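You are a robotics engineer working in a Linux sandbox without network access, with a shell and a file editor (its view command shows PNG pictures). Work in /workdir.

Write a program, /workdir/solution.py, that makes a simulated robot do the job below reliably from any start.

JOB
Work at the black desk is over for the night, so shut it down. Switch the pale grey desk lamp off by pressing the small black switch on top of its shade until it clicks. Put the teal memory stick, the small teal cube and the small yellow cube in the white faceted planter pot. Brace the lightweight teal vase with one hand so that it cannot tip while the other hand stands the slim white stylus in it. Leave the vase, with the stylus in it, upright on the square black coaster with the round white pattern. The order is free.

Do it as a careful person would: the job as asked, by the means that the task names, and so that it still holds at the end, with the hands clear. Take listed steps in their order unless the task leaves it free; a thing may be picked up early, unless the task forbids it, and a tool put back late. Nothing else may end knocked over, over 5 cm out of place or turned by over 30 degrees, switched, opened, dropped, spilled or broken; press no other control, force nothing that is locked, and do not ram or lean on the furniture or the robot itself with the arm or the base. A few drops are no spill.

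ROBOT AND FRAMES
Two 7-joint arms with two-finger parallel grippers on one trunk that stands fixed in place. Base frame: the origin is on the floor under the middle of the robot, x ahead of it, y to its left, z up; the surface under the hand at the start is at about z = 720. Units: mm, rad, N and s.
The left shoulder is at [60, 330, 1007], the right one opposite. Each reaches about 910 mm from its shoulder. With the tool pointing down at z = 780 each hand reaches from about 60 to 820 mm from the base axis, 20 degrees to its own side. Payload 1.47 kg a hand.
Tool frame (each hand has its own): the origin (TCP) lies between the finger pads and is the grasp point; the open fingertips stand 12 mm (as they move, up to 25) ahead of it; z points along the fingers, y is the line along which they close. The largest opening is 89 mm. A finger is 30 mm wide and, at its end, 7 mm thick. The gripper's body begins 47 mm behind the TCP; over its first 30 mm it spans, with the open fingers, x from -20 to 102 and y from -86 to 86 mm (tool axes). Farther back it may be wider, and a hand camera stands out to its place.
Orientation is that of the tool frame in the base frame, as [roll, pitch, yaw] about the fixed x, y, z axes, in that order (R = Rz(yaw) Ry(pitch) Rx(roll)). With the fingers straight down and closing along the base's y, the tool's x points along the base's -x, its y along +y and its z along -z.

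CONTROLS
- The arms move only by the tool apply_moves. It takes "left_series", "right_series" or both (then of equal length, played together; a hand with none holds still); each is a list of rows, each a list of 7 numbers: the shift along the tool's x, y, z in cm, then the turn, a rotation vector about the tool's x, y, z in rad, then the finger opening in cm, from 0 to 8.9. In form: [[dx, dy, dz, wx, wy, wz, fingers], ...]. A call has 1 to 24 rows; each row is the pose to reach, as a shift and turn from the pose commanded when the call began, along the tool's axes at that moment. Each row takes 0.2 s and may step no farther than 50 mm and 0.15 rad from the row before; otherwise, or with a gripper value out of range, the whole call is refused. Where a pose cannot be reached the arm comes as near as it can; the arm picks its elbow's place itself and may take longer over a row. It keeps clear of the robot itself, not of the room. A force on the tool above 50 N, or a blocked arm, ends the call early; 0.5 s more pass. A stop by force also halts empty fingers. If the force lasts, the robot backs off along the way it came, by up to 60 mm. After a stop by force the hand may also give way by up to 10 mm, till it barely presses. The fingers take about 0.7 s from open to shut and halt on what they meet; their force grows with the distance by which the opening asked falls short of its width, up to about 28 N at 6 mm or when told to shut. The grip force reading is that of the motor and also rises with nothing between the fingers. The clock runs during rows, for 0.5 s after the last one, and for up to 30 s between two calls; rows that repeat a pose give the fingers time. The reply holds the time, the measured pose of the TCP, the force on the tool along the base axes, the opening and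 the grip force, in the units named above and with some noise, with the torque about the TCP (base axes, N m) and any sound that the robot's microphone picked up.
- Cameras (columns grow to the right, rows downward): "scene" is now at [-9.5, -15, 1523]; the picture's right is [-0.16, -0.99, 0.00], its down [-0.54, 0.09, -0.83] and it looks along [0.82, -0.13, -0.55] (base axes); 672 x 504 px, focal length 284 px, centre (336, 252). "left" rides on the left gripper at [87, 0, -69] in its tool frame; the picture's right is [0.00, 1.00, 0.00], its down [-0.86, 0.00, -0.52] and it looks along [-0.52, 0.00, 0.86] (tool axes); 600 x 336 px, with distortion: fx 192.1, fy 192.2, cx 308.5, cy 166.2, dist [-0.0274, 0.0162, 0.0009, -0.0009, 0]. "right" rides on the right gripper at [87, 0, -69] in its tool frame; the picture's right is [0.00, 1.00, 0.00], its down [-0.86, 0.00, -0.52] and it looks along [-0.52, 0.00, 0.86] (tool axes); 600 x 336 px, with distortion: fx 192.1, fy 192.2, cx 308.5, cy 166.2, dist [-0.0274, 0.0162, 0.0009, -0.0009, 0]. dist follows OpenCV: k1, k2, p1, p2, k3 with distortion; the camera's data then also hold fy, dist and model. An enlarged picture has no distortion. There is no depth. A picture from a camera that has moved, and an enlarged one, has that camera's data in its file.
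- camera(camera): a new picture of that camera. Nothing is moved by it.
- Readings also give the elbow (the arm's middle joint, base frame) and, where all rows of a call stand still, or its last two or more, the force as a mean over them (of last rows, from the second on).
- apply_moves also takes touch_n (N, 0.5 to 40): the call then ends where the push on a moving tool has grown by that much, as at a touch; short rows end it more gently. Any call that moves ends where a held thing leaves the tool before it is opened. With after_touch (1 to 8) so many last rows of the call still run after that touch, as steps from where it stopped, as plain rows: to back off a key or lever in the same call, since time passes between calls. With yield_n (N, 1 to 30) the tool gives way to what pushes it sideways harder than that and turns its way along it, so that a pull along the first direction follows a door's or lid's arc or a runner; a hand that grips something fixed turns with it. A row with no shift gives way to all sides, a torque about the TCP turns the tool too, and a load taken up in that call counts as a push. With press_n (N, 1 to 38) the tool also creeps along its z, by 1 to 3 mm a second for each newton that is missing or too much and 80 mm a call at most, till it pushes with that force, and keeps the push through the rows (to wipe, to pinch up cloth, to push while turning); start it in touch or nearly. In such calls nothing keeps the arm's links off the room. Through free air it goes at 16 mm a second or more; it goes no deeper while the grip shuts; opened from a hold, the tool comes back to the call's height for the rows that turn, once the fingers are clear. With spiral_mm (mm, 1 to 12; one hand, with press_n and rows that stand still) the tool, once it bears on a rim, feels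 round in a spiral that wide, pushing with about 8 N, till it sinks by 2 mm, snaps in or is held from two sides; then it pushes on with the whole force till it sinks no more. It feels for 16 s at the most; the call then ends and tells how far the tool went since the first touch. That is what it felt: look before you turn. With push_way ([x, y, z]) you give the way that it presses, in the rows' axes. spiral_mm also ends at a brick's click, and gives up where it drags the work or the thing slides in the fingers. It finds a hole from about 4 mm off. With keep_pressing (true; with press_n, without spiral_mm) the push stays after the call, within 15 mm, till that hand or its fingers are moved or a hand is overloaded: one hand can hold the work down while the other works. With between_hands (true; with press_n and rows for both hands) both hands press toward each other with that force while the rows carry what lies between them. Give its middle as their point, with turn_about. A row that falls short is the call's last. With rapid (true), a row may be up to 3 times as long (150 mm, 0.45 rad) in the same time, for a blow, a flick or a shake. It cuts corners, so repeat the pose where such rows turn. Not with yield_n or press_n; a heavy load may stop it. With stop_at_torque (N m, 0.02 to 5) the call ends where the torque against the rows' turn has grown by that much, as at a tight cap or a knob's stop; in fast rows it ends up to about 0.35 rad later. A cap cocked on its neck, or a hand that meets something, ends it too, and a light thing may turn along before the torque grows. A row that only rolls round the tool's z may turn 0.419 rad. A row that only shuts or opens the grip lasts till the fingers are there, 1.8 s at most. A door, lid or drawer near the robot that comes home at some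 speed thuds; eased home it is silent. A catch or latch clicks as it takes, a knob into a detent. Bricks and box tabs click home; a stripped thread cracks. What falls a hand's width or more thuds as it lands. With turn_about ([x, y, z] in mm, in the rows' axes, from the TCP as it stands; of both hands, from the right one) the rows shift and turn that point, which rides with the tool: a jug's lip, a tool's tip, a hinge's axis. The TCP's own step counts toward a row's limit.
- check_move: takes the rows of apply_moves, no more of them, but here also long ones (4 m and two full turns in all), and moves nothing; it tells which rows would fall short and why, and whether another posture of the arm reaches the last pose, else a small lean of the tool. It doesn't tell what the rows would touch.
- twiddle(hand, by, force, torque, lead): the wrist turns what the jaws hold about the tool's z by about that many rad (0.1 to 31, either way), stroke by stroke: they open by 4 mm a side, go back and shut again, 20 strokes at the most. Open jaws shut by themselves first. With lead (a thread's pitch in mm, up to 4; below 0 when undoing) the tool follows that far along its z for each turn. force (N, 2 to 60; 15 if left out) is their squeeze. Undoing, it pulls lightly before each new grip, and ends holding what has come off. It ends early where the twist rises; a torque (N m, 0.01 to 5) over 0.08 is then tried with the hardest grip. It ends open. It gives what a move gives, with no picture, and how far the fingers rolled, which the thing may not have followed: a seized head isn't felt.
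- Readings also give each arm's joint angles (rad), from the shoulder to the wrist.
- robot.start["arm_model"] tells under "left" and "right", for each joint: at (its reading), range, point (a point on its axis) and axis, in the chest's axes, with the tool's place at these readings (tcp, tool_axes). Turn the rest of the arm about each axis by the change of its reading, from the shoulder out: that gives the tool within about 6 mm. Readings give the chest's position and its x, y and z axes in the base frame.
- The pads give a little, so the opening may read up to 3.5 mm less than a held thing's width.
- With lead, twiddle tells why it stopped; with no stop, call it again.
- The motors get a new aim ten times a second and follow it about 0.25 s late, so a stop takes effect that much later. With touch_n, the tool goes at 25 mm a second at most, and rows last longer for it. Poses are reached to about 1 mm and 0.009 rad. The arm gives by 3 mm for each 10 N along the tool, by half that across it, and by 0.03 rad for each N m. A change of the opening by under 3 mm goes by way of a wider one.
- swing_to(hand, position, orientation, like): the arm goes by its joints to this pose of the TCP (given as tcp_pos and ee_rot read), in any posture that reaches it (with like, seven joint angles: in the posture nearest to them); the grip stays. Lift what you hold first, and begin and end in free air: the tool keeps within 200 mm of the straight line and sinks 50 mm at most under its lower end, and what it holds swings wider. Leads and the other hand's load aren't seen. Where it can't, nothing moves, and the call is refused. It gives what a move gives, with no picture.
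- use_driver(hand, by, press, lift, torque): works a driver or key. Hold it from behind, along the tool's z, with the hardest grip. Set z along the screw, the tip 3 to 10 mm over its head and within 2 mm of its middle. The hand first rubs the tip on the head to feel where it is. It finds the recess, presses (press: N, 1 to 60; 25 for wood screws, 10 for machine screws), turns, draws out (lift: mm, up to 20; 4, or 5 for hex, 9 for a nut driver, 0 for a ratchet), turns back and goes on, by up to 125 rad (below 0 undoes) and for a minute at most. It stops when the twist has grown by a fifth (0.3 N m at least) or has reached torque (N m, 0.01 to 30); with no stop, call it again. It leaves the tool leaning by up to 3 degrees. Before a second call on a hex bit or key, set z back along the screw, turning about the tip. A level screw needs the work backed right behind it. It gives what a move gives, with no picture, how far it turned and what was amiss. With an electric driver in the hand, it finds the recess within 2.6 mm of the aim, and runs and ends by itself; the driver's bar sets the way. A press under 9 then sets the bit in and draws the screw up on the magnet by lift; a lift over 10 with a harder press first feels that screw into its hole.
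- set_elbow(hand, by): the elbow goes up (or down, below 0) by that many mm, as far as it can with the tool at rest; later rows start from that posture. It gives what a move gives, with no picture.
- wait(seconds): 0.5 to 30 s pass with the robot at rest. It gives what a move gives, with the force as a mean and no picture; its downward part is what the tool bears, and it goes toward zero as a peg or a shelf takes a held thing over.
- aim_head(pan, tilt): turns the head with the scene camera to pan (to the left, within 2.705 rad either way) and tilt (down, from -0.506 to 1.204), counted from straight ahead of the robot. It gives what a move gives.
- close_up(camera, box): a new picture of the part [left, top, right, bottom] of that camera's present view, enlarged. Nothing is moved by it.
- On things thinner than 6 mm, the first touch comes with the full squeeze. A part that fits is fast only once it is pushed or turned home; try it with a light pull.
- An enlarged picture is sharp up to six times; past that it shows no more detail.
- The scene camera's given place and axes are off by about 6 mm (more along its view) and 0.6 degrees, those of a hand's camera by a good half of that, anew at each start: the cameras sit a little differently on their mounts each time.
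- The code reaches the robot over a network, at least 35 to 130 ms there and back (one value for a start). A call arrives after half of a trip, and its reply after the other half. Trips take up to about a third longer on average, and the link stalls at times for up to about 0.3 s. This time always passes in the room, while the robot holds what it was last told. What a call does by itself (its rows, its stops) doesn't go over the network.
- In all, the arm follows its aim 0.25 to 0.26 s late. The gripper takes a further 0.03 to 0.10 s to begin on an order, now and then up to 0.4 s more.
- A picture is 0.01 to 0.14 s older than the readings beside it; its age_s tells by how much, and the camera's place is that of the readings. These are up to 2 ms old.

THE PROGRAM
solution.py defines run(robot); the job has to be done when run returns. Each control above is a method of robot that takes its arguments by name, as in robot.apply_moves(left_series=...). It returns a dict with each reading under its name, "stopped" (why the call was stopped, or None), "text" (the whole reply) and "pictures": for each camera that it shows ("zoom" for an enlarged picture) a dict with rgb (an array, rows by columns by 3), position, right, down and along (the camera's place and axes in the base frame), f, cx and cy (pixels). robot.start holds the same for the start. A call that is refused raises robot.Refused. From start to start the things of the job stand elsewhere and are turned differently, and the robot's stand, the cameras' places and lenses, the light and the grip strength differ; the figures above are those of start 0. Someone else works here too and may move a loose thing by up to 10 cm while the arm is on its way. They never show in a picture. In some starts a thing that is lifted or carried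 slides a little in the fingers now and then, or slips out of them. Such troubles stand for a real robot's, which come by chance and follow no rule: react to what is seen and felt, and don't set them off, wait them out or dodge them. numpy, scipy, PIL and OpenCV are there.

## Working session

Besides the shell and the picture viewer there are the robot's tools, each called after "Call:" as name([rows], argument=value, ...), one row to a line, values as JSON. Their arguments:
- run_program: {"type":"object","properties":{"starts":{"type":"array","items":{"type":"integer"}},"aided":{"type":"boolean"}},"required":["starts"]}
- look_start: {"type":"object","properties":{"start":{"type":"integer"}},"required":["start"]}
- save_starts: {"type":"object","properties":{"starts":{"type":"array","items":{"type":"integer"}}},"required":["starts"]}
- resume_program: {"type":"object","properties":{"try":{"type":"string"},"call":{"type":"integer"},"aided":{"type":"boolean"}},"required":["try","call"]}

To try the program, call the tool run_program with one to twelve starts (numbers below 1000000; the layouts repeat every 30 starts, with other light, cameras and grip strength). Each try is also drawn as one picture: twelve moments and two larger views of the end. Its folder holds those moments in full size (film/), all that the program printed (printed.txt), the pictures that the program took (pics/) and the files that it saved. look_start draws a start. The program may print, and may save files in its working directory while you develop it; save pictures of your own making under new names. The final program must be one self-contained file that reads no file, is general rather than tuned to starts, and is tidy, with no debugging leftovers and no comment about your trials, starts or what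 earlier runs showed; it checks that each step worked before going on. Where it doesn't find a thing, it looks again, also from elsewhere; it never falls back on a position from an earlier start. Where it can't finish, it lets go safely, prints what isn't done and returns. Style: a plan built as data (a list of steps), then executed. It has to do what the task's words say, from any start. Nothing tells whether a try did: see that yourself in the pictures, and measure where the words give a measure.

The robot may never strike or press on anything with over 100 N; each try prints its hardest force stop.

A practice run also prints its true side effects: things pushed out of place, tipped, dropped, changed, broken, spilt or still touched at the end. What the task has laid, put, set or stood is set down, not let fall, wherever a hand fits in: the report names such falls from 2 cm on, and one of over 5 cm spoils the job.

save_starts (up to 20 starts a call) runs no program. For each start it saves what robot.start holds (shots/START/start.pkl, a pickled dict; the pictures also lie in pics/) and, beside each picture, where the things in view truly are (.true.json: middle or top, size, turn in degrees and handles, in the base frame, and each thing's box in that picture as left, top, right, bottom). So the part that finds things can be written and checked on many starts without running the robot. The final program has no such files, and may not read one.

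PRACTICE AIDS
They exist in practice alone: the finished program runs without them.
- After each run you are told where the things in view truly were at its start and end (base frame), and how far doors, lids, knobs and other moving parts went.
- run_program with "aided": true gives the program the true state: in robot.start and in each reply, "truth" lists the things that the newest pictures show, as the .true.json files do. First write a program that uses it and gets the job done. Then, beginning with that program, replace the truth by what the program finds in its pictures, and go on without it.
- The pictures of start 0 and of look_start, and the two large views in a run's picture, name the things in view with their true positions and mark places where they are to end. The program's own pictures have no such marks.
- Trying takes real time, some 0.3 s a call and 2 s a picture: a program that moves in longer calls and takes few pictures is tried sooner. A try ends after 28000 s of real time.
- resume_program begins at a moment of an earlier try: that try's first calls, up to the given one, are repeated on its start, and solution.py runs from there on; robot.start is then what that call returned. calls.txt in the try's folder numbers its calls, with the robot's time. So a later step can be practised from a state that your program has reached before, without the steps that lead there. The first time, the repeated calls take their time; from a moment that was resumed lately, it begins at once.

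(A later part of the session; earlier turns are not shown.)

```bash
cd /workdir && cat src/50_body.py dev/p_log.py dev/p2.py
```

```text
# ---------------------------------------------------------------- moving

POSTURE_COST = np.array([0.3, 0.5, 0.3, 0.3, 0.2, 0.2, 0.12])
LEAST_GAP = 2.0


def tightness(gap, strain):
    return 8 * (1 - np.minimum(gap, 30) / 30) ** 2 + 3 * strain


class Body:
    """The robot with its newest readings, and motions that keep clear of what is known of the room."""

    def __init__(self, robot):
        self.robot, self.readings = robot, dict(robot.start)
        self.arms = {hand: Arm(hand, robot.start) for hand in ("left", "right")}
        self.openings = {hand: WIDE_OPEN for hand in self.arms}
        self.loads = {hand: None for hand in self.arms}
        self.desk_frame = np.eye(4)
        self.things = {}
        self.random = np.random.default_rng(0)

    def call(self, name, **arguments):
        try:
            reply = getattr(self.robot, name)(**arguments)
        except self.robot.Refused as refusal:
            raise Setback(f"{name} was refused: {refusal}") from refusal
        self.readings.update(reply)
        return reply

    def tool(self, hand):
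        rotation = Rotation.from_euler("xyz", self.readings[hand + "_ee_rot"]).as_matrix()
        return pose(rotation, self.readings[hand + "_tcp_pos"])

    def joints(self, hand):
        return np.array(self.readings[hand + "_joint angles"])

    def width(self, hand):
        return self.readings[hand + "_opening"]

    def space(self, hand, opening=None, load=None, without=(), other_at=None):
        """The hand's surroundings, less the named things; the other arm stands as now or at other_at."""
        other = "left" if hand == "right" else "right"
        q = self.joints(other) if other_at is None else other_at
        middles, radii = self.arms[other].balls(q[None], self.width(other), self.loads[other])
        solids = TRUNK + [s.moved(self.desk_frame) for name, s in FURNITURE.items() if name not in without]
        solids += [s for name, thing in self.things.items() if name not in without for s in thing.solids()]
        return Space(self.arms[hand], self.width(hand) if opening is None else opening,
                     self.loads[hand] if load is None else load,
                     DESK_TOP.moved(self.desk_frame), solids, (middles[0], radii))

    def rank(self, hand, space, ways, costs, tries=10):
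        """Rates tool ways (n, steps, 4, 4), each from several postures.

        Gives (cost, index of the way, first posture, last posture) for those that work, best first."""
        arm, now = self.arms[hand], self.joints(hand)
        index = np.repeat(np.arange(len(ways)), tries)
        seeds = self.random.uniform(arm.low, arm.high, (len(index), 7)) * (0.7, 0.5, 0.5, 1, 0.8, 0.8, 1)
        seeds[::tries] = now
        for k in (1, 2):
            seeds[k::tries, :6] = now[:6]
        first, reached = arm.solve(seeds, ways[index, 0], 25)
        index, first = index[reached], first[reached]
        if not len(index):
            return []
        gap, strain, last = space.rate(first, ways[index])
        cost = costs[index] + tightness(gap, strain) + np.abs(first - now) @ POSTURE_COST
        return [(cost[k], index[k], first[k], last[k]) for k in np.argsort(cost) if gap[k] >= LEAST_GAP]

    def reach(self, hand, ways, costs=None, work=None, pace=40.0):
        """Chooses one of the tool ways, goes to its first pose, and gives its index.

        The ways are judged in the space `work`, the journey there among all that is known."""
        ways = np.array(ways)
        costs = np.zeros(len(ways)) if costs is None else np.asarray(costs, float)
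        free = self.space(hand)
        work = work or free
        ranked = self.rank(hand, work, ways, costs, tries=int(np.clip(600 // len(ways), 6, 60)))
        if not ranked:
            raise Setback(f"the {hand} arm has no room for it")
        for swivels_left in (2, 1, 0):
            now = self.joints(hand)
            best = self.journey(hand, free, work, ways, costs, ranked, [now], 60)
            if best is None or best[0] > ranked[0][0] + 2.5:
                starts = [now] + (self.swivel_starts(hand, free) if swivels_left else [])
                wider = self.journey(hand, free, work, ways, costs, ranked, starts, 500)
                best = min([b for b in (best, wider) if b], key=lambda b: b[0], default=None)
            if best is None:
                raise Setback(f"the {hand} arm finds no free way")
            _, index, start, poses = best
            if np.array_equal(start, now):
                break
            self.call("swing_to", hand=hand, position=list(self.readings[hand + "_tcp_pos"]),
                      orientation=list(self.readings[hand + "_ee_rot"]), like=start.tolist())
        self.move(hand, *poses, pace=pace)
        return index

    def swivel_starts(self, hand, free):
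        """Postures that the elbow can swing to from here, well clear of everything."""
        starts = []
        for side in (-1, 1):
            way = self.arms[hand].swivels(self.joints(hand), side)
            gaps = np.minimum.accumulate(free.clearance(way))
            starts += list(way[:max(0, np.count_nonzero(gaps >= min(gaps[0] - 1, 25)) - 2)][4::4])
        return starts

    def journey(self, hand, free, work, ways, costs, ranked, starts, count):
        """The best of `count` journeys to the ranked ways: (cost, index of the way, first posture, poses)."""
        arm, now, shares = self.arms[hand], self.joints(hand), np.linspace(0, 1, 21)[:, None]
        picks = [ranked[k // 3 % min(len(ranked), 60)] for k in range(count)]
        index = np.array([pick[1] for pick in picks])
        begin = np.array([starts[k] for k in self.random.integers(len(starts), size=count)])
        lines = begin[:, None] + shares * (np.array([pick[2] for pick in picks]) - begin)[:, None]
        poses = arm.tool_poses(lines.reshape(-1, 7)).reshape(count, -1, 4, 4)
        poses[:, -1] = ways[index, 0]
        places = poses[:, :, :3, 3]
        straight = places[:, :1] + shares * (places[:, -1:] - places[:, :1])
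        bows = np.zeros((count, 1, 3))
        bows[1::3] = UP * self.random.uniform(20, 120, (len(bows[1::3]), 1, 1))
        bows[30:] += self.random.normal(0, 70, bows[30:].shape) * self.random.random((count - 30, 1, 1))
        places[0::3], places[1::3] = straight[0::3], straight[1::3]
        places += bows * (4 * shares * (1 - shares)) ** 0.7
        gap, strain, arrival = free.rate(begin, poses, on_desk=False)
        ends = np.minimum(free.clearance(now[None])[0], free.clearance(arrival))
        work_gap, work_strain, _ = work.rate(arrival, ways[index])
        cost = (costs[index] + tightness(work_gap, work_strain) + np.abs(arrival - begin) @ POSTURE_COST
                + 3 * np.maximum(1 - gap / np.clip(ends, 5, 40), 0) ** 2 + 0.5 * strain
                + np.linalg.norm(np.diff(places, axis=1), axis=2).sum(1) / 1500
                + np.where((begin != now).any(1), 1.0, 0.0))
        if self.loads[hand] is not None:
            over_desk = free.desk.distance(places * (1, 1, 0) + UP * (DESK_Z - 60))
            cost += np.maximum(over_desk + 40, 0).mean(1) / 25 + (places[..., 2].max(1) - DESK_Z) / 200
        cost[(gap < np.minimum(ends - 2, 12)) | (gap <= -10) | (work_gap < LEAST_GAP)] = np.inf
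        k = cost.argmin()
        return (cost[k], index[k], begin[k], poses[k, 1:]) if np.isfinite(cost[k]) else None

    def play(self, hand, poses, **options):
        """One row for each pose, in as few calls as may be; ends at the first stop."""
        for k in range(0, len(poses), 24):
            back = np.linalg.inv(self.tool(hand))
            rows = [[*(step[:3, 3] / 10).tolist(), *Rotation.from_matrix(step[:3, :3]).as_rotvec().tolist(),
                     self.openings[hand] / 10] for step in back @ np.array(poses[k:k + 24])]
            reply = self.call("apply_moves", **{hand + "_series": rows}, **options)
            if reply["stopped"]:
                break
        return reply

    def glide(self, hand, *goals, pace=40.0, **options):
        """Moves evenly through the goals, at most `pace` mm a row, and gives the reply."""
        keys = [self.tool(hand), *goals]
        lengths = [max(distance / pace, angle / 0.13, 1e-6) for distance, angle in map(span, keys, keys[1:])]
        marks = np.concatenate([[0], np.cumsum(lengths)])
        rows = np.interp(np.linspace(0, marks[-1], math.ceil(marks[-1]) + 1)[1:], marks, np.arange(len(keys)))
        legs = np.minimum(rows.astype(int), len(goals) - 1)
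        return self.play(hand, [blend(keys[k], keys[k + 1], [r - k])[0] for k, r in zip(legs, rows)], **options)

    def move(self, hand, *goals, pace=40.0):
        """A glide that has to arrive."""
        reply = self.glide(hand, *goals, pace=pace)
        distance, angle = span(self.tool(hand), goals[-1])
        if reply["stopped"] or distance > 8 or angle > 0.06:
            raise Setback(f"the {hand} hand did not arrive: {reply['stopped']}")

    def grip(self, hand, opening):
        self.openings[hand] = float(np.clip(opening, 0, WIDE_OPEN))
        self.play(hand, [self.tool(hand)])
        return self.width(hand)


import time as _time, pickle as _pickle, json as _json
_call0=Body.call
def _call(self,name,**k):
    t=_time.time()
    try: r=_call0(self,name,**k)
    except Setback as e:
        print('   !',e); raise
    self.n=getattr(self,'n',0)+1
    h=k.get('hand') or ('left' if 'left_series' in k else 'right')
    std=('time','left_','right_','chest','head pan',"right joints allow","left joints allow")
    extra=[l for l in r['text'].split('\n') if l and not l.startswith(std)]
    if name in('swing_to','apply_moves','wait','set_elbow'):
        print(f"  [{self.n}] t={r.get('time')} ({_time.time()-t:.0f}s) {name} {h} rows={len(k.get(h+'_series',[]))} tcp={np.round(r[h+'_tcp_pos'],1).tolist()} F={r.get(h+'_mean force',r[h+'_ft_force'])} w={r[h+'_opening']} g={r[h+'_grip_force']} q={np.round(r[h+'_joint angles'],2).tolist()}", r['stopped'] or '', extra or '')
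    else: print(f"  [{self.n}] {name} {k.get('camera','')}",extra if name=='check_move' else '')
    if r.get('pictures') or r.get('truth'):
        keep={kk:(v.tolist() if hasattr(v,'tolist') else v) for kk,v in self.readings.items() if kk not in('pictures','arm_model','text')}
        open('state.jsonl','a').write(_json.dumps(dict(keep,n=self.n,name=name))+'\n')
    return r
Body.call=_call
def zoom_on(b,camera,point,half):
    p=b.call('camera',camera=camera)['pictures'].get(camera) if camera not in getattr(b,'_v',{}) else None
    if p is None: return
    v=np.array(point)-p['position'];u=p['cx']+p['f']*(v@p['right'])/(v@p['along']);w=p['cy']+p['f']*(v@p['down'])/(v@p['along'])
    H,W=p['rgb'].shape[:2];hh=half*H/W
    u=min(max(u,half),W-half);w=min(max(w,hh),H-hh)
    box=[int(u-half),int(w-hh),int(u+half),int(w+hh)]
    b.call('close_up',camera=camera,box=box); return box

def run(robot):
    b=Body(robot); b.desk_frame=pose(np.eye(3),[280,-395,0]); rad=math.radians
    S=np.array([750,-247,1423.]); A=unit([0.36,0.21,-0.91])
    b.openings['right']=0
    def press_way(az,tilt):
        z=unit(heading(az)-A*(heading(az)@A)); R=np.column_stack([-A,np.cross(z,-A),z])@about([0,1,0],-tilt)
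        at=pose(R,S-R@[-15,0,16]); return [shifted(at,-A*40-z*30),shifted(at,-A*6),shifted(at,A*3)]
    ways=[press_way(rad(az),rad(4)) for az in (-10,0,10,20,30)]
    k=b.reach('right',ways,work=b.space('right',0,without=('lamp cap',)))
    print(k,ways[k][0])
    zoom_on(b,'right',S,100); b.call('camera',camera='scene')
    b.move('right',ways[k][1]); zoom_on(b,'scene',S,55)
    for i in range(11):
        r=b.play('right',[shifted(b.tool('right'),A*1.0)]*3)
        print('     ',(b.tool('right')[:3,3]-ways[k][1][:3,3])@A,[(t['name'],t['now']) for t in r.get('truth',[]) if 'lamp' in t['name']])
        if 'click' in r['text'] or np.linalg.norm(r.get('right_mean force',r['right_ft_force']))>14: print(r['text']); break
    b.move('right',ways[k][1],ways[k][0],pace=20); b.call('camera',camera='scene'); b.call('camera',camera='right')
    b.openings['right']=89
    b.reach('right',[[pose(tool_axes(rad(a),rad(l)),[330,-330,1230])] for a in (0,-30,30) for l in (0,30)])
    b.call('camera',camera='scene'); b.call('close_up',camera='scene',box=[260,295,470,455])
    # vase: side view, then grip
    V=np.array([551,-315,720.])
    class T:
        def solids(s): return [rod(V,V+UP*70,42),rod(V,V+UP*120,28)]
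    b.things['vase']=T()
    b.reach('right',[[pose(tool_axes(rad(a),rad(-55)),V+UP*90+heading(rad(a))*90)] for a in (170,180,190,200)]);zoom_on(b,'right',V+UP*60,130)
    def grip_way(az,lean):
        R=tool_axes(az,lean); at=pose(R,V+UP*84-R[:,2]*3); return [shifted(at,-R[:,2]*70),shifted(at,-R[:,2]*30),at,shifted(at,UP*20)]
    ways=[grip_way(rad(az),rad(60)) for az in (-20,-10,0,10)]
    k=b.reach('right',ways,work=b.space('right',89,without=('vase',)))
    zoom_on(b,'right',V+UP*80,130)
    b.move('right',ways[k][2],pace=15); zoom_on(b,'right',V+UP*100,130)
    b.grip('right',0); r=b.call('wait',seconds=1)
    vase=lambda: print([t for t in b.readings.get('truth',[]) if 'vase' in t['name']])
    zoom_on(b,'right',V+UP*100,130); vase()
    b.move('right',ways[k][3],pace=8); r=b.call('wait',seconds=1.5); vase()
    G=shifted(ways[k][3],[-100,100,0]); b.move('right',G,pace=20); zoom_on(b,'scene',G[:3,3],55); vase()
    r=b.glide('right',shifted(G,-UP*24),pace=3,touch_n=3); print(r['text']); vase()
    b.grip('right',89); b.move('right',shifted(b.tool('right'),-G[:3,2]*70),pace=20); b.call('camera',camera='right'); vase()
```

Call:
run_program(starts=[0], aided=true)

```text
start 0: the program ran to its end; ended at 55 s after 45 calls; force stops 0; side effects: none; picture: runs/006_start0/film.png
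truly, at the start (base frame, mm): memory stick middle [425.0, -111.0, 724.0], turned -102.0 degrees; printed planter middle [654.0, -98.0, 752.0], turned 104.0 degrees; test cube middle [302.0, -164.0, 731.0], turned -117.0 degrees; test cube middle [539.0, -99.0, 731.0], turned -95.0 degrees; printed vase middle [551.0, -315.0, 780.0], turned -164.0 degrees; stylus middle [407.0, -230.0, 724.0], turned 81.0 degrees; coaster middle [640.0, -210.0, 722.0], turned -90.0 degrees; nozzle box middle [398.0, -575.0, 1074.0], turned -86.0 degrees; masking tape roll middle [525.0, -615.0, 1080.0], turned -90.0 degrees
truly, at the end (base frame, mm): memory stick middle [425.0, -111.0, 724.0], turned -102.0 degrees; printed planter middle [654.0, -98.0, 752.0], turned 104.0 degrees; test cube middle [302.0, -164.0, 731.0], turned -117.0 degrees; test cube middle [539.0, -99.0, 731.0], turned -95.0 degrees; printed vase middle [450.0, -214.0, 780.0], turned -164.0 degrees; stylus middle [408.0, -230.0, 724.0], turned 81.0 degrees; coaster middle [640.0, -210.0, 722.0], turned -90.0 degrees; magnet clip middle [574.0, 83.0, 818.0], turned -102.0 degrees; powered speaker volume dial middle [726.0, -186.0, 746.0], turned to 0.0 degrees (shut 0.0, open 210.0); mouse pad middle [450.0, 163.0, 721.0], turned -101.0 degrees; audio lead middle [358.0, -106.0, 472.0]; mouse middle [462.0, 211.0, 745.0], turned -104.0 degrees; powered speaker middle [808.0, -257.0, 846.0], turned -102.0 degrees; headset middle [240.0, -403.0, 523.0], turned -90.0 degrees; duster middle [710.0, -468.0, 813.0], turned -90.0 degrees; nozzle box middle [398.0, -575.0, 1074.0], turned -86.0 degrees
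truly, parts that move: desk lamp head turns from -25 (shut) to 30 (open) degrees: 28 at the start, 28 to 28.5 on the way, 28.5 at the end; filament printer print head slides from 0 (shut) to 200 (open) mm: 0.2 at the start, 0.2 to 0.2 on the way, 0.2 at the end; desk lamp arm turns from -40 (shut) to 10 (open) degrees: -25 at the start, -25.1 to -23.6 on the way, -23.6 at the end; desk up button slides from 0 (shut) to 2 (open) mm: -0 at the start, -0 to -0 on the way, -0 at the end; desk down button slides from 0 (shut) to 2 (open) mm: -0 at the start, -0 to -0 on the way, -0 at the end; powered speaker volume dial turns from 0 (shut) to 210 (open) degrees: 0 at the start, 0 to 0 on the way, 0 at the end; game console power button slides from 0 (shut) to 2 (open) mm: -0 at the start, -0 to -0 on the way, -0 at the end
[549.0, -314.0, 797.0], 'size': [84.0, 82.0, 120.0], 'yaw': -164.0, 'tilt': 1, 'foot_top_z': [736.0, 857.0]}]
  [39] t=50.2 (9s) apply_moves right rows=8 tcp=[448.1, -214.3, 825.6] F=[-0.5, -0.7, -0.1] w=73.0 g=27.6 q=[1.56, 0.64, -0.58, 2.72, 1.23, -0.75, 0.27]  
  [40] camera scene 
  [41] close_up scene 
[{'name': 'printed vase', 'centre': [449.0, -215.0, 798.0], 'size': [84.0, 82.0, 120.0], 'yaw': -164.0, 'tilt': 0, 'foot_top_z': [738.0, 859.0]}]
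  [42] t=52.8 (9s) apply_moves right rows=9 tcp=[448.9, -213.6, 807.8] F=[0.1, 0.6, 0.5] w=73.0 g=27.2 q=[1.52, 0.71, -0.54, 2.71, 1.18, -0.76, 0.36] stopped in row 9 (right hand): the force on the tool changed by as much as was asked; the commanded pose now lies on the row's line, as far along as the tool got ["stopped in row 9 (right hand): the force on the tool changed by as much as was asked; the commanded pose now lies on the row's line, as far along as the tool got"]
time: 52.8
left_tcp_pos: [327.0, 330.2, 1229.5]
left_ee_rot: [-3.14, 0.0, 3.142]
left_ft_force: [0.5, 0.2, -0.3]
left_ft_torque: [0.03, 0.0, 0.01]
left_opening: 88.9
left_grip_force: 0.1
left_joint angles: [1.518, -0.894, -0.571, 1.693, -0.539, 2.182, -2.337]
left_elbow: [78.3, 532.3, 1223.0]
right_tcp_pos: [448.9, -213.6, 807.8]
right_ee_rot: [-3.138, -1.047, -0.351]
right_ft_force: [0.1, 0.6, 0.5]
right_ft_torque: [0.02, 0.02, 0.0]
right_opening: 73.0
right_grip_force: 27.2
right_joint angles: [1.525, 0.709, -0.543, 2.709, 1.185, -0.764, 0.356]
right_elbow: [97.0, -108.1, 1199.1]
right joints allow a turn about the tool's z of: [2.967, -5.585]
chest position: [-0.2, -0.0, 1007.0]
chest axes: [[1.0, 0.0, 0.0], [0.0, 1.0, 0.0], [0.0, 0.0, 1.0]]
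head pan, tilt: [-0.161, 0.585]
stopped in row 9 (right hand): the force on the tool changed by as much as was asked; the commanded pose now lies on the row's line, as far along as the tool got
[{'name': 'printed vase', 'centre': [450.0, -214.0, 780.0], 'size': [84.0, 82.0, 120.0], 'yaw': -164.0, 'tilt': 1, 'foot_top_z': [720.0, 841.0]}]
  [43] t=53.8 (3s) apply_moves right rows=1 tcp=[448.9, -213.6, 807.8] F=[0.04, 0.24, 0.15] w=88.8 g=0.1 q=[1.52, 0.71, -0.54, 2.71, 1.18, -0.76, 0.36]  
  [44] t=55.2 (3s) apply_moves right rows=4 tcp=[392.0, -193.0, 843.1] F=[0.6, -0.2, 1.0] w=88.8 g=0.0 q=[1.7, 0.52, -0.48, 2.74, 1.56, -0.81, 0.08]  
  [45] camera right 
[{'name': 'printed vase', 'centre': [450.0, -214.0, 780.0], 'size': [84.0, 82.0, 120.0], 'yaw': -164.0, 'tilt': 0, 'foot_top_z': [720.0, 840.0]}]
```

```bash
cd /workdir && cut -c1-330 runs/006_start0/printed.txt | head -120; ls runs/006_start0/pics
```

```text
  [1] t=6.4 (12s) apply_moves right rows=24 tcp=[631.6, -274.1, 1421.9] F=[0.3, -0.6, 0.1] w=0.0 g=22.9 q=[0.38, -0.25, -0.24, 1.94, 0.0, -0.16, -0.33]  
  [2] t=8.0 (3s) apply_moves right rows=4 tcp=[689.6, -262.7, 1456.2] F=[-0.6, 0.3, 0.3] w=0.0 g=23.0 q=[0.68, 0.09, -0.66, 1.69, -0.15, -0.52, 0.38]  
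2 [[-2.94821056e-01  1.71505431e-01  9.40035336e-01  6.88634668e+02]
 [-2.02352386e-01 -9.72655632e-01  1.13993565e-01 -2.63239648e+02]
 [ 9.33881179e-01 -1.56610690e-01  3.21463894e-01  1.45665733e+03]
 [ 0.00000000e+00  0.00000000e+00  0.00000000e+00  1.00000000e+00]]
  [3] camera right 
  [4] close_up right 
  [5] camera scene 
  [6] t=9.3 (2s) apply_moves right rows=2 tcp=[727.4, -254.5, 1437.5] F=[-0.8, 0.2, 0.2] w=0.0 g=23.1 q=[0.58, 0.25, -0.64, 1.57, -0.19, -0.56, 0.52]  
  [7] camera scene 
  [8] close_up scene 
  [9] t=10.7 (2s) apply_moves right rows=3 tcp=[727.8, -254.3, 1435.8] F=[-0.24, -0.36, -0.03] w=0.0 g=22.9 q=[0.58, 0.25, -0.64, 1.57, -0.19, -0.56, 0.52]  
      0.925594347135559 [('desk lamp head', 28.0), ('desk lamp arm', -25.0)]
  [10] t=11.9 (2s) apply_moves right rows=3 tcp=[728.0, -253.1, 1434.5] F=[0.13, -0.21, 0.23] w=0.0 g=22.6 q=[0.59, 0.25, -0.64, 1.57, -0.18, -0.56, 0.51]  
      2.4312398753983486 [('desk lamp head', 28.0), ('desk lamp arm', -25.0)]
  [11] t=13.1 (2s) apply_moves right rows=3 tcp=[728.8, -253.6, 1434.1] F=[-0.43, -0.04, -0.17] w=0.0 g=23.0 q=[0.58, 0.25, -0.64, 1.57, -0.18, -0.56, 0.51]  
      2.977748239008075 [('desk lamp head', 28.0), ('desk lamp arm', -25.0)]
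  [12] t=14.3 (2s) apply_moves right rows=3 tcp=[729.2, -253.2, 1433.7] F=[-0.07, 0.12, 0.17] w=0.0 g=23.1 q=[0.58, 0.26, -0.64, 1.57, -0.18, -0.56, 0.51]  
      3.5692161572107617 [('desk lamp head', 28.0), ('desk lamp arm', -25.0)]
  [13] t=15.5 (2s) apply_moves right rows=3 tcp=[730.5, -252.3, 1432.6] F=[-0.03, -0.06, -0.17] w=0.0 g=22.1 q=[0.58, 0.26, -0.64, 1.57, -0.18, -0.56, 0.51]  
      5.2257259686639115 [('desk lamp head', 28.0), ('desk lamp arm', -25.0)]
  [14] t=16.7 (5s) apply_moves right rows=3 tcp=[730.3, -252.3, 1432.0] F=[-0.11, 0.04, 0.32] w=0.0 g=22.4 q=[0.58, 0.26, -0.64, 1.57, -0.18, -0.57, 0.51]  
      5.699299943711305 [('desk lamp head', 28.0), ('desk lamp arm', -25.0)]
  [15] t=17.9 (5s) apply_moves right rows=3 tcp=[730.1, -251.7, 1431.3] F=[-0.27, -0.87, 1.46] w=0.0 g=22.4 q=[0.59, 0.26, -0.64, 1.57, -0.17, -0.57, 0.5]  
      6.389678882019009 [('desk lamp head', 28.0), ('desk lamp arm', -25.0)]
  [16] t=19.1 (5s) apply_moves right rows=3 tcp=[730.6, -251.3, 1430.7] F=[-0.28, 0.31, 2.15] w=0.0 g=22.3 q=[0.59, 0.26, -0.64, 1.57, -0.17, -0.57, 0.51]  ['heard: click']
      7.198950864695018 [('desk lamp head', 28.0), ('desk lamp arm', -25.1)]
time: 19.1
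left_tcp_pos: [326.9, 330.2, 1229.5]
left_ee_rot: [-3.14, 0.0, 3.142]
left_ft_force: [0.7, 0.6, 0.4]
left_mean force: [0.2, 0.21, -0.18]
left_ft_torque: [-0.02, 0.0, 0.01]
left_opening: 88.9
left_grip_force: 0.0
left_joint angles: [1.518, -0.895, -0.571, 1.693, -0.541, 2.183, -2.335]
left_elbow: [78.3, 532.3, 1223.0]
right_tcp_pos: [730.6, -251.3, 1430.7]
right_ee_rot: [-0.442, -1.201, -2.552]
right_ft_force: [0.1, -0.4, 1.8]
right_mean force: [-0.28, 0.31, 2.15]
right_ft_torque: [0.05, -0.05, -0.02]
right_opening: 0.0
right_grip_force: 22.3
right_joint angles: [0.588, 0.262, -0.637, 1.571, -0.173, -0.572, 0.506]
right_elbow: [173.6, -290.6, 1279.7]
right joints allow a turn about the tool's z of: [5.934, -6.283]
chest position: [-0.3, -0.0, 1007.0]
chest axes: [[1.0, 0.0, 0.0001], [0.0, 1.0, 0.0], [-0.0001, 0.0, 1.0]]
head pan, tilt: [-0.161, 0.585]
heard: click
  [17] t=20.4 (4s) apply_moves right rows=3 tcp=[689.1, -263.6, 1455.8] F=[0.4, -0.9, 0.2] w=0.0 g=22.6 q=[0.67, 0.08, -0.65, 1.7, -0.15, -0.52, 0.38]  
  [18] camera scene 
  [19] camera right 
  [20] t=25.1 (7s) apply_moves right rows=16 tcp=[328.4, -330.8, 1230.9] F=[-0.2, -0.6, 0.2] w=88.9 g=0.1 q=[0.72, -0.6, -0.38, 1.73, -0.23, 1.97, -0.21]  
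  [21] camera scene 
  [22] close_up scene 
  [23] t=31.0 (12s) apply_moves right rows=22 tcp=[464.4, -299.6, 809.9] F=[0.4, 0.2, -0.9] w=88.9 g=0.0 q=[0.63, -0.02, -0.46, 2.78, -2.63, 0.62, -0.23]  
  [24] camera right 
  [25] close_up right 
  [26] t=37.5 (14s) apply_moves right rows=24 tcp=[476.9, -317.6, 946.6] F=[0.0, -0.3, -1.1] w=88.9 g=0.0 q=[0.69, -0.56, -0.64, 2.95, 0.45, -0.22, -0.78]  
  [27] t=39.1 (5s) apply_moves right rows=5 tcp=[490.1, -294.5, 839.0] F=[-0.3, -0.3, -0.1] w=88.9 g=0.0 q=[1.25, 0.58, -0.69, 2.83, 0.72, -0.87, 0.43]  
  [28] camera right 
  [29] close_up right 
  [30] t=41.0 (3s) apply_moves right rows=5 tcp=[550.1, -314.0, 807.5] F=[-0.6, 0.8, -0.4] w=88.9 g=0.1 q=[1.02, 0.76, -0.66, 2.64, 0.52, -0.87, 0.51]  
  [31] camera right 
  [32] close_up right 
  [33] t=42.9 (7s) apply_moves right rows=1 tcp=[550.3, -314.2, 807.6] F=[-0.27, -0.03, 0.13] w=73.0 g=27.6 q=[1.02, 0.76, -0.66, 2.64, 0.52, -0.87, 0.51]  
  [34] t=44.5 (9s) wait right rows=0 tcp=[550.3, -314.2, 807.6] F=[0.13, 0.22, 0.03] w=73.0 g=28.3 q=[1.02, 0.76, -0.66, 2.64, 0.52, -0.87, 0.51]  
  [35] camera right 
  [36] close_up right 
[{'name': 'printed vase', 'centre': [551.0, -315.0, 780.0], 'size': [84.0, 82.0, 120.0], 'yaw': -164.0, 'tilt': 0, 'foot_top_z': [720.0, 840.0]}]
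  [37] t=45.9 (5s) apply_moves right rows=3 tcp=[548.0, -313.7, 824.4] F=[0.6, -0.1, 0.8] w=73.0 g=27.4 q=[1.05, 0.69, -0.69, 2.67, 0.53, -0.85, 0.47]  
  [38] t=48.0 (4s) wait right rows=0 tcp=[548.1, -313.8, 824.3] F=[0.0, 0.27, -0.66] w=73.0 g=27.9 q=[1.05, 0.69, -0.69, 2.67, 0.53, -0.85, 0.47]  
[{'name': 'printed vase', 'centre': [549.0, -314.0, 797.0], 'size': [84.0, 82.0, 120.0], 'yaw': -164.0, 'tilt': 1, 'foot_top_z': [736.0, 857.0]}]
  [39] t=50.2 (9s) apply_moves right rows=8 tcp=[448.1, -214.3, 825.6] F=[-0.5, -0.7, -0.1] w=73.0 g=27.6 q=[1.56, 0.64, -0.58, 2.72, 1.23, -0.75, 0.27]  
  [40] camera scene 
  [41] close_up scene 
[{'name': 'printed vase', 'centre': [449.0, -215.0, 798.0], 'size': [84.0, 82.0, 120.0], 'yaw': -164.0, 'tilt': 0, 'foot_top_z': [738.0, 859.0]}]
  [42] t=52.8 (9s) apply_moves right rows=9 tcp=[448.9, -213.6, 807.8] F=[0.1, 0.6, 0.5] w=73.0 g=27.2 q=[1.52, 0.71, -0.54, 2.71, 1.18, -0.76, 0.36] stopped in row 9 (right hand): the force on the tool changed by as much as was asked; the commanded pose now lies on the row's line, as far along as the tool got ["stopped in row 9
time: 52.8
left_tcp_pos: [327.0, 330.2, 1229.5]
left_ee_rot: [-3.14, 0.0, 3.142]
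left_ft_force: [0.5, 0.2, -0.3]
left_ft_torque: [0.03, 0.0, 0.01]
left_opening: 88.9
left_grip_force: 0.1
left_joint angles: [1.518, -0.894, -0.571, 1.693, -0.539, 2.182, -2.337]
left_elbow: [78.3, 532.3, 1223.0]
right_tcp_pos: [448.9, -213.6, 807.8]
right_ee_rot: [-3.138, -1.047, -0.351]
right_ft_force: [0.1, 0.6, 0.5]
right_ft_torque: [0.02, 0.02, 0.0]
right_opening: 73.0
right_grip_force: 27.2
right_joint angles: [1.525, 0.709, -0.543, 2.709, 1.185, -0.764, 0.356]
right_elbow: [97.0, -108.1, 1199.1]
right joints allow a turn about the tool's z of: [2.967, -5.585]
chest position: [-0.2, -0.0, 1007.0]
chest axes: [[1.0, 0.0, 0.0], [0.0, 1.0, 0.0], [0.0, 0.0, 1.0]]
head pan, tilt: [-0.161, 0.585]
stopped in row 9 (right hand): the force on the tool changed by as much as was asked; the commanded pose now lies on the row's line, as far along as the tool got
[{'name': 'printed vase', 'centre': [450.0, -214.0, 780.0], 'size': [84.0, 82.0, 120.0], 'yaw': -164.0, 'tilt': 1, 'foot_top_z': [720.0, 841.0]}]
  [43] t=53.8 (3s) apply_moves right rows=1 tcp=[448.9, -213.6, 807.8] F=[0.04, 0.24, 0.15] w=88.8 g=0.1 q=[1.52, 0.71, -0.54, 2.71, 1.18, -0.76, 0.36]  
  [44] t=55.2 (3s) apply_moves right rows=4 tcp=[392.0, -193.0, 843.1] F=[0.6, -0.2, 1.0] w=88.8 g=0.0 q=[1.7, 0.52, -0.48, 2.74, 1.56, -0.81, 0.08]  
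  [45] camera right 
[{'name': 'printed vase', 'centre': [450.0, -214.0, 780.0], 'size': [84.0, 82.0, 120.0], 'yaw': -164.0, 'tilt': 0, 'foot_top_z': [720.0, 840.0]}]
000_left.json
000_left.png
000_right.json
000_right.png
000_scene.json
000_scene.png
004_right.json
004_right.png
005_zoom.json
005_zoom.png
006_scene.json
006_scene.png
008_scene.json
008_scene.png
009_zoom.json
009_zoom.png
020_scene.json
020_scene.png
021_right.json
021_right.png
023_scene.json
023_scene.png
024_zoom.json
024_zoom.png
027_right.json
027_right.png
028_zoom.json
028_zoom.png
032_right.json
032_right.png
033_zoom.json
033_zoom.png
035_right.json
035_right.png
036_zoom.json
036_zoom.png
040_right.json
040_right.png
041_zoom.json
041_zoom.png
046_scene.json
046_scene.png
047_zoom.json
047_zoom.png
051_right.json
051_right.png
```

View /workdir/runs/006_start0/film.png

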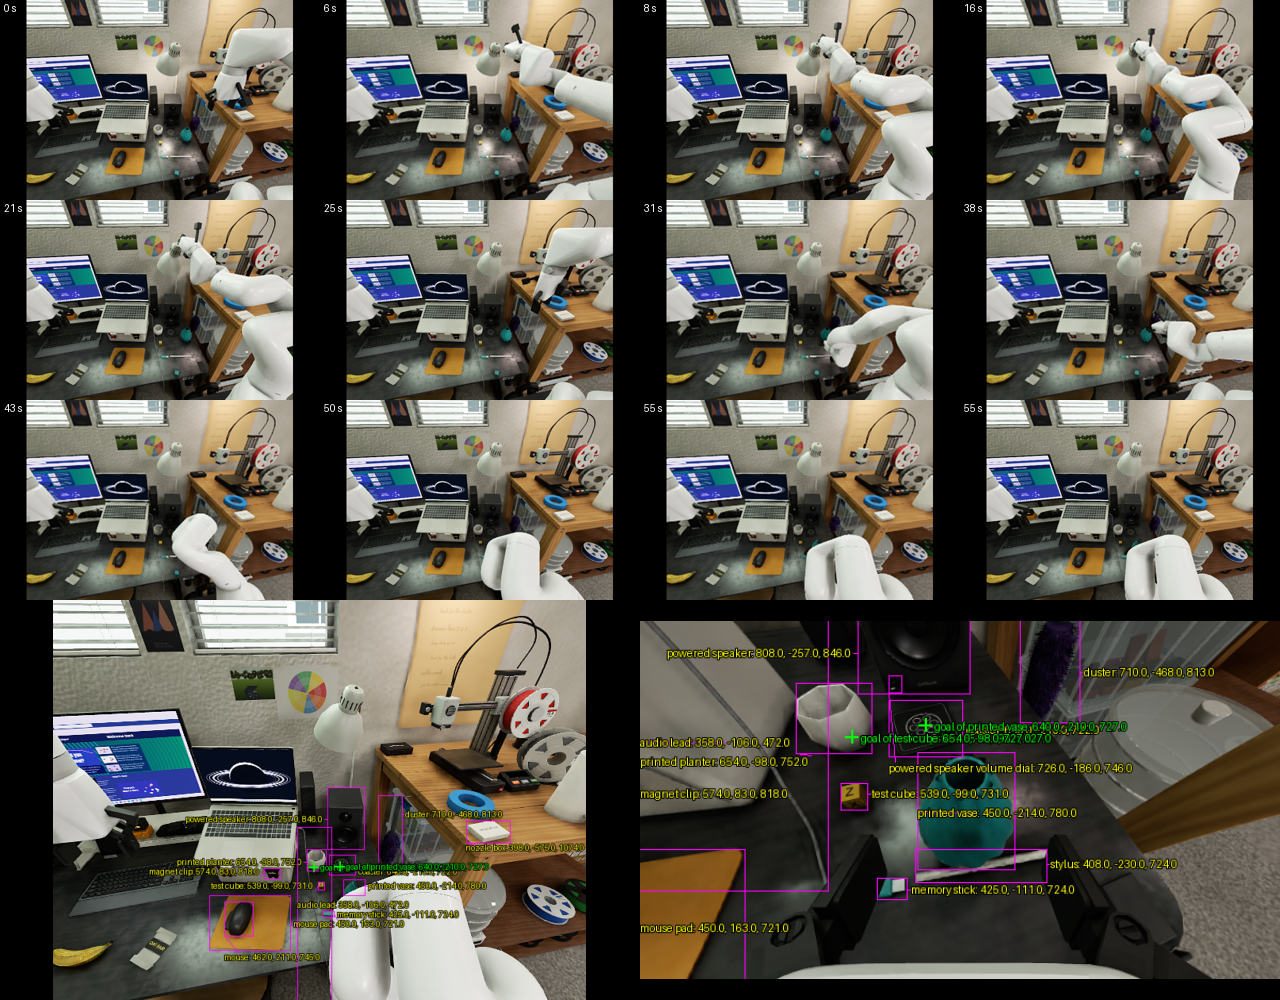

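```bash
cd /workdir && R=runs/006_start0/pics; python3 mont.py -c2 -w660 $R/004_right.png $R/005_zoom.png $R/009_zoom.png $R/021_right.png $R/023_scene.png $R/024_zoom.png; cat mont.py; cat dev/util.py; cat dev/fake.py
```

```text
import sys
from PIL import Image, ImageDraw
def mont(files,out='pics/m.png',cols=3,w=None):
    ims=[Image.open(f).convert('RGB') for f in files]
    if w: ims=[i.resize((w,int(i.height*w/i.width)),Image.LANCZOS) for i in ims]
    W=max(i.width for i in ims);H=max(i.height for i in ims)
    cols=min(cols,len(ims))
    M=Image.new('RGB',(W*cols,H*((len(ims)+cols-1)//cols)))
    for k,(i,f) in enumerate(zip(ims,files)):
        ImageDraw.Draw(i).text((3,3),f.split('/')[-1],fill=(255,0,255))
        M.paste(i,(W*(k%cols),H*(k//cols)))
    M.save(out)
if __name__=='__main__':
    a=sys.argv[1:]; cols=3; w=None
    while a[0].startswith('-'):
        if a[0][1]=='c': cols=int(a[0][2:])
        if a[0][1]=='w': w=int(a[0][2:])
        a=a[1:]
    mont(a,cols=cols,w=w)
import json,pickle,numpy as np,cv2
from PIL import Image
def loadpic(path):
    p=json.load(open(path[:-4]+'.json')); p['rgb']=np.array(Image.open(path).convert('RGB'))
    for k in ('position','right','down','along','dist'):
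        if k in p: p[k]=np.array(p[k],float)
    return p
def proj(p,X):
    X=np.asarray(X,float)-p['position']
    z=X@p['along']; x=X@p['right']/z; y=X@p['down']/z
    if p.get('dist') is not None:
        k1,k2,p1,p2,k3=p['dist']; r2=x*x+y*y; g=1+k1*r2+k2*r2*r2
        x,y=x*g+2*p1*x*y+p2*(r2+2*x*x),y*g+p1*(r2+2*y*y)+2*p2*x*y
    return np.stack([p['cx']+p['f']*x,p['cy']+p.get('fy',p['f'])*y],-1)
def ray(p,u,v):
    x=(u-p['cx'])/p['f'];y=(v-p['cy'])/p.get('fy',p['f'])
    if p.get('dist') is not None:
        x,y=cv2.undistortPoints(np.array([[[x,y]]],float),np.eye(3),p['dist'])[0,0]
    d=p['along']+x*p['right']+y*p['down']; return d/np.linalg.norm(d)
def onz(p,u,v,z):
    d=ray(p,u,v); return p['position']+d*(z-p['position'][2])/d[2]
def stand(s):
    "room->base rotation and shift"
    s%=30
    if s==14: return 0.,np.array([0,-200.,0])
    T=[t for c in ('scene','right','left') for t in json.load(open(f'/workdir/shots/{s}/pics/000_{c}.true.json'))['things'] if t['name']=='masking tape roll'][0]
    a=np.radians(T['yaw']+90)
    return a,np.array(T['centre'])-Rz(a)@[525,-615,1080]
def Rz(a): return np.array([[np.cos(a),-np.sin(a),0],[np.sin(a),np.cos(a),0],[0,0,1]])
def inroom(p,s):
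    a,t=stand(s); R=Rz(a).T; q=dict(p); q['position']=R@(p['position']-t)
    for k in ('right','down','along'): q[k]=R@p[k]
    return q
def ortho(p,z,x0,x1,y0,y1,res=1.,grid=100):
    X,Y=np.meshgrid(np.arange(x1,x0,-res),np.arange(y1,y0,-res),indexing='ij')
    uv=proj(p,np.stack([X,Y,X*0+z],-1)).astype(np.float32)
    im=cv2.remap(p['rgb'],uv[...,0]-.5,uv[...,1]-.5,cv2.INTER_CUBIC)
    if grid:
        for x in range(int(np.ceil(x0/grid))*grid,x1,grid):
            r=int((x1-x)/res); cv2.line(im,(0,r),(im.shape[1],r),(255,255,0),1); cv2.putText(im,str(x),(2,r-2),0,.4,(255,255,0))
        for y in range(int(np.ceil(y0/grid))*grid,y1,grid):
            c=int((y1-y)/res); cv2.line(im,(c,0),(c,im.shape[0]),(255,255,0),1); cv2.putText(im,str(y),(c+2,12),0,.4,(255,255,0))
    return im
def tri(rays):
    A=np.zeros((3,3));b=np.zeros(3)
    for o,d in rays:
        M=np.eye(3)-np.outer(d,d);A+=M;b+=M@o
    X=np.linalg.solve(A,b)
    return X,[np.linalg.norm(np.cross(X-o,d)) for o,d in rays]
"A kinematic stand-in for the robot, to try plans offline."
import pickle,numpy as np,time
from scipy.spatial.transform import Rotation
class Fake:
    class Refused(Exception): pass
    def __init__(s,start,S,verbose=True):
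        s.start=pickle.load(open(f'/workdir/shots/{start%30}/start.pkl','rb')); s.r=dict(s.start); s.S=S; s.v=verbose
        s.arms={h:S['Arm'](h,s.start) for h in ('left','right')}; s.t=0; s.n=0; s.log=[]
    def _set(s,h,q):
        T=s.arms[h].tool_poses(q[None])[0]
        s.r[h+'_joint angles']=list(q); s.r[h+'_tcp_pos']=list(T[:3,3]); s.r[h+'_ee_rot']=list(Rotation.from_matrix(T[:3,:3]).as_euler('xyz'))
    def _rep(s): s.n+=1; return dict(s.r,stopped=None,text='',pictures={})
    def swing_to(s,hand,position,orientation,like):
        d=np.abs(np.array(like)-s.r[hand+'_joint angles']).max(); s.t+=.6+d*1.2
        s._set(hand,np.array(like))
        if s.v: print('  swing',hand,np.round(position),np.round(like,2),'d %.2f'%d)
        return s._rep()
    def apply_moves(s,**k):
        for h in s.arms:
            rows=k.get(h+'_series')
            if not rows: continue
            q=np.array(s.r[h+'_joint angles']);T0=s.arms[h].tool_poses(q[None])[0]; s.t+=.5+.2*len(rows)
            for row in rows:
                T=T0@s.S['pose'](Rotation.from_rotvec(row[3:6]).as_matrix(),np.array(row[:3])*10)
                q,ok=s.arms[h].solve(q[None],T,6);q=q[0]
                if not ok[0]: print('  FALLS SHORT',h,np.round(T[:3,3]))
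            s._set(h,q); s.r[h+'_opening']=rows[-1][6]*10
            if s.v: print('  move',h,len(rows),np.round(T[:3,3]),np.round(q,2),rows[-1][6])
        return s._rep()
    def __getattr__(s,n):
        return lambda **k: s._rep()
def load():
    S={}; exec(compile(open('/workdir/solution.py').read(),'solution.py','exec'),S); return S
```

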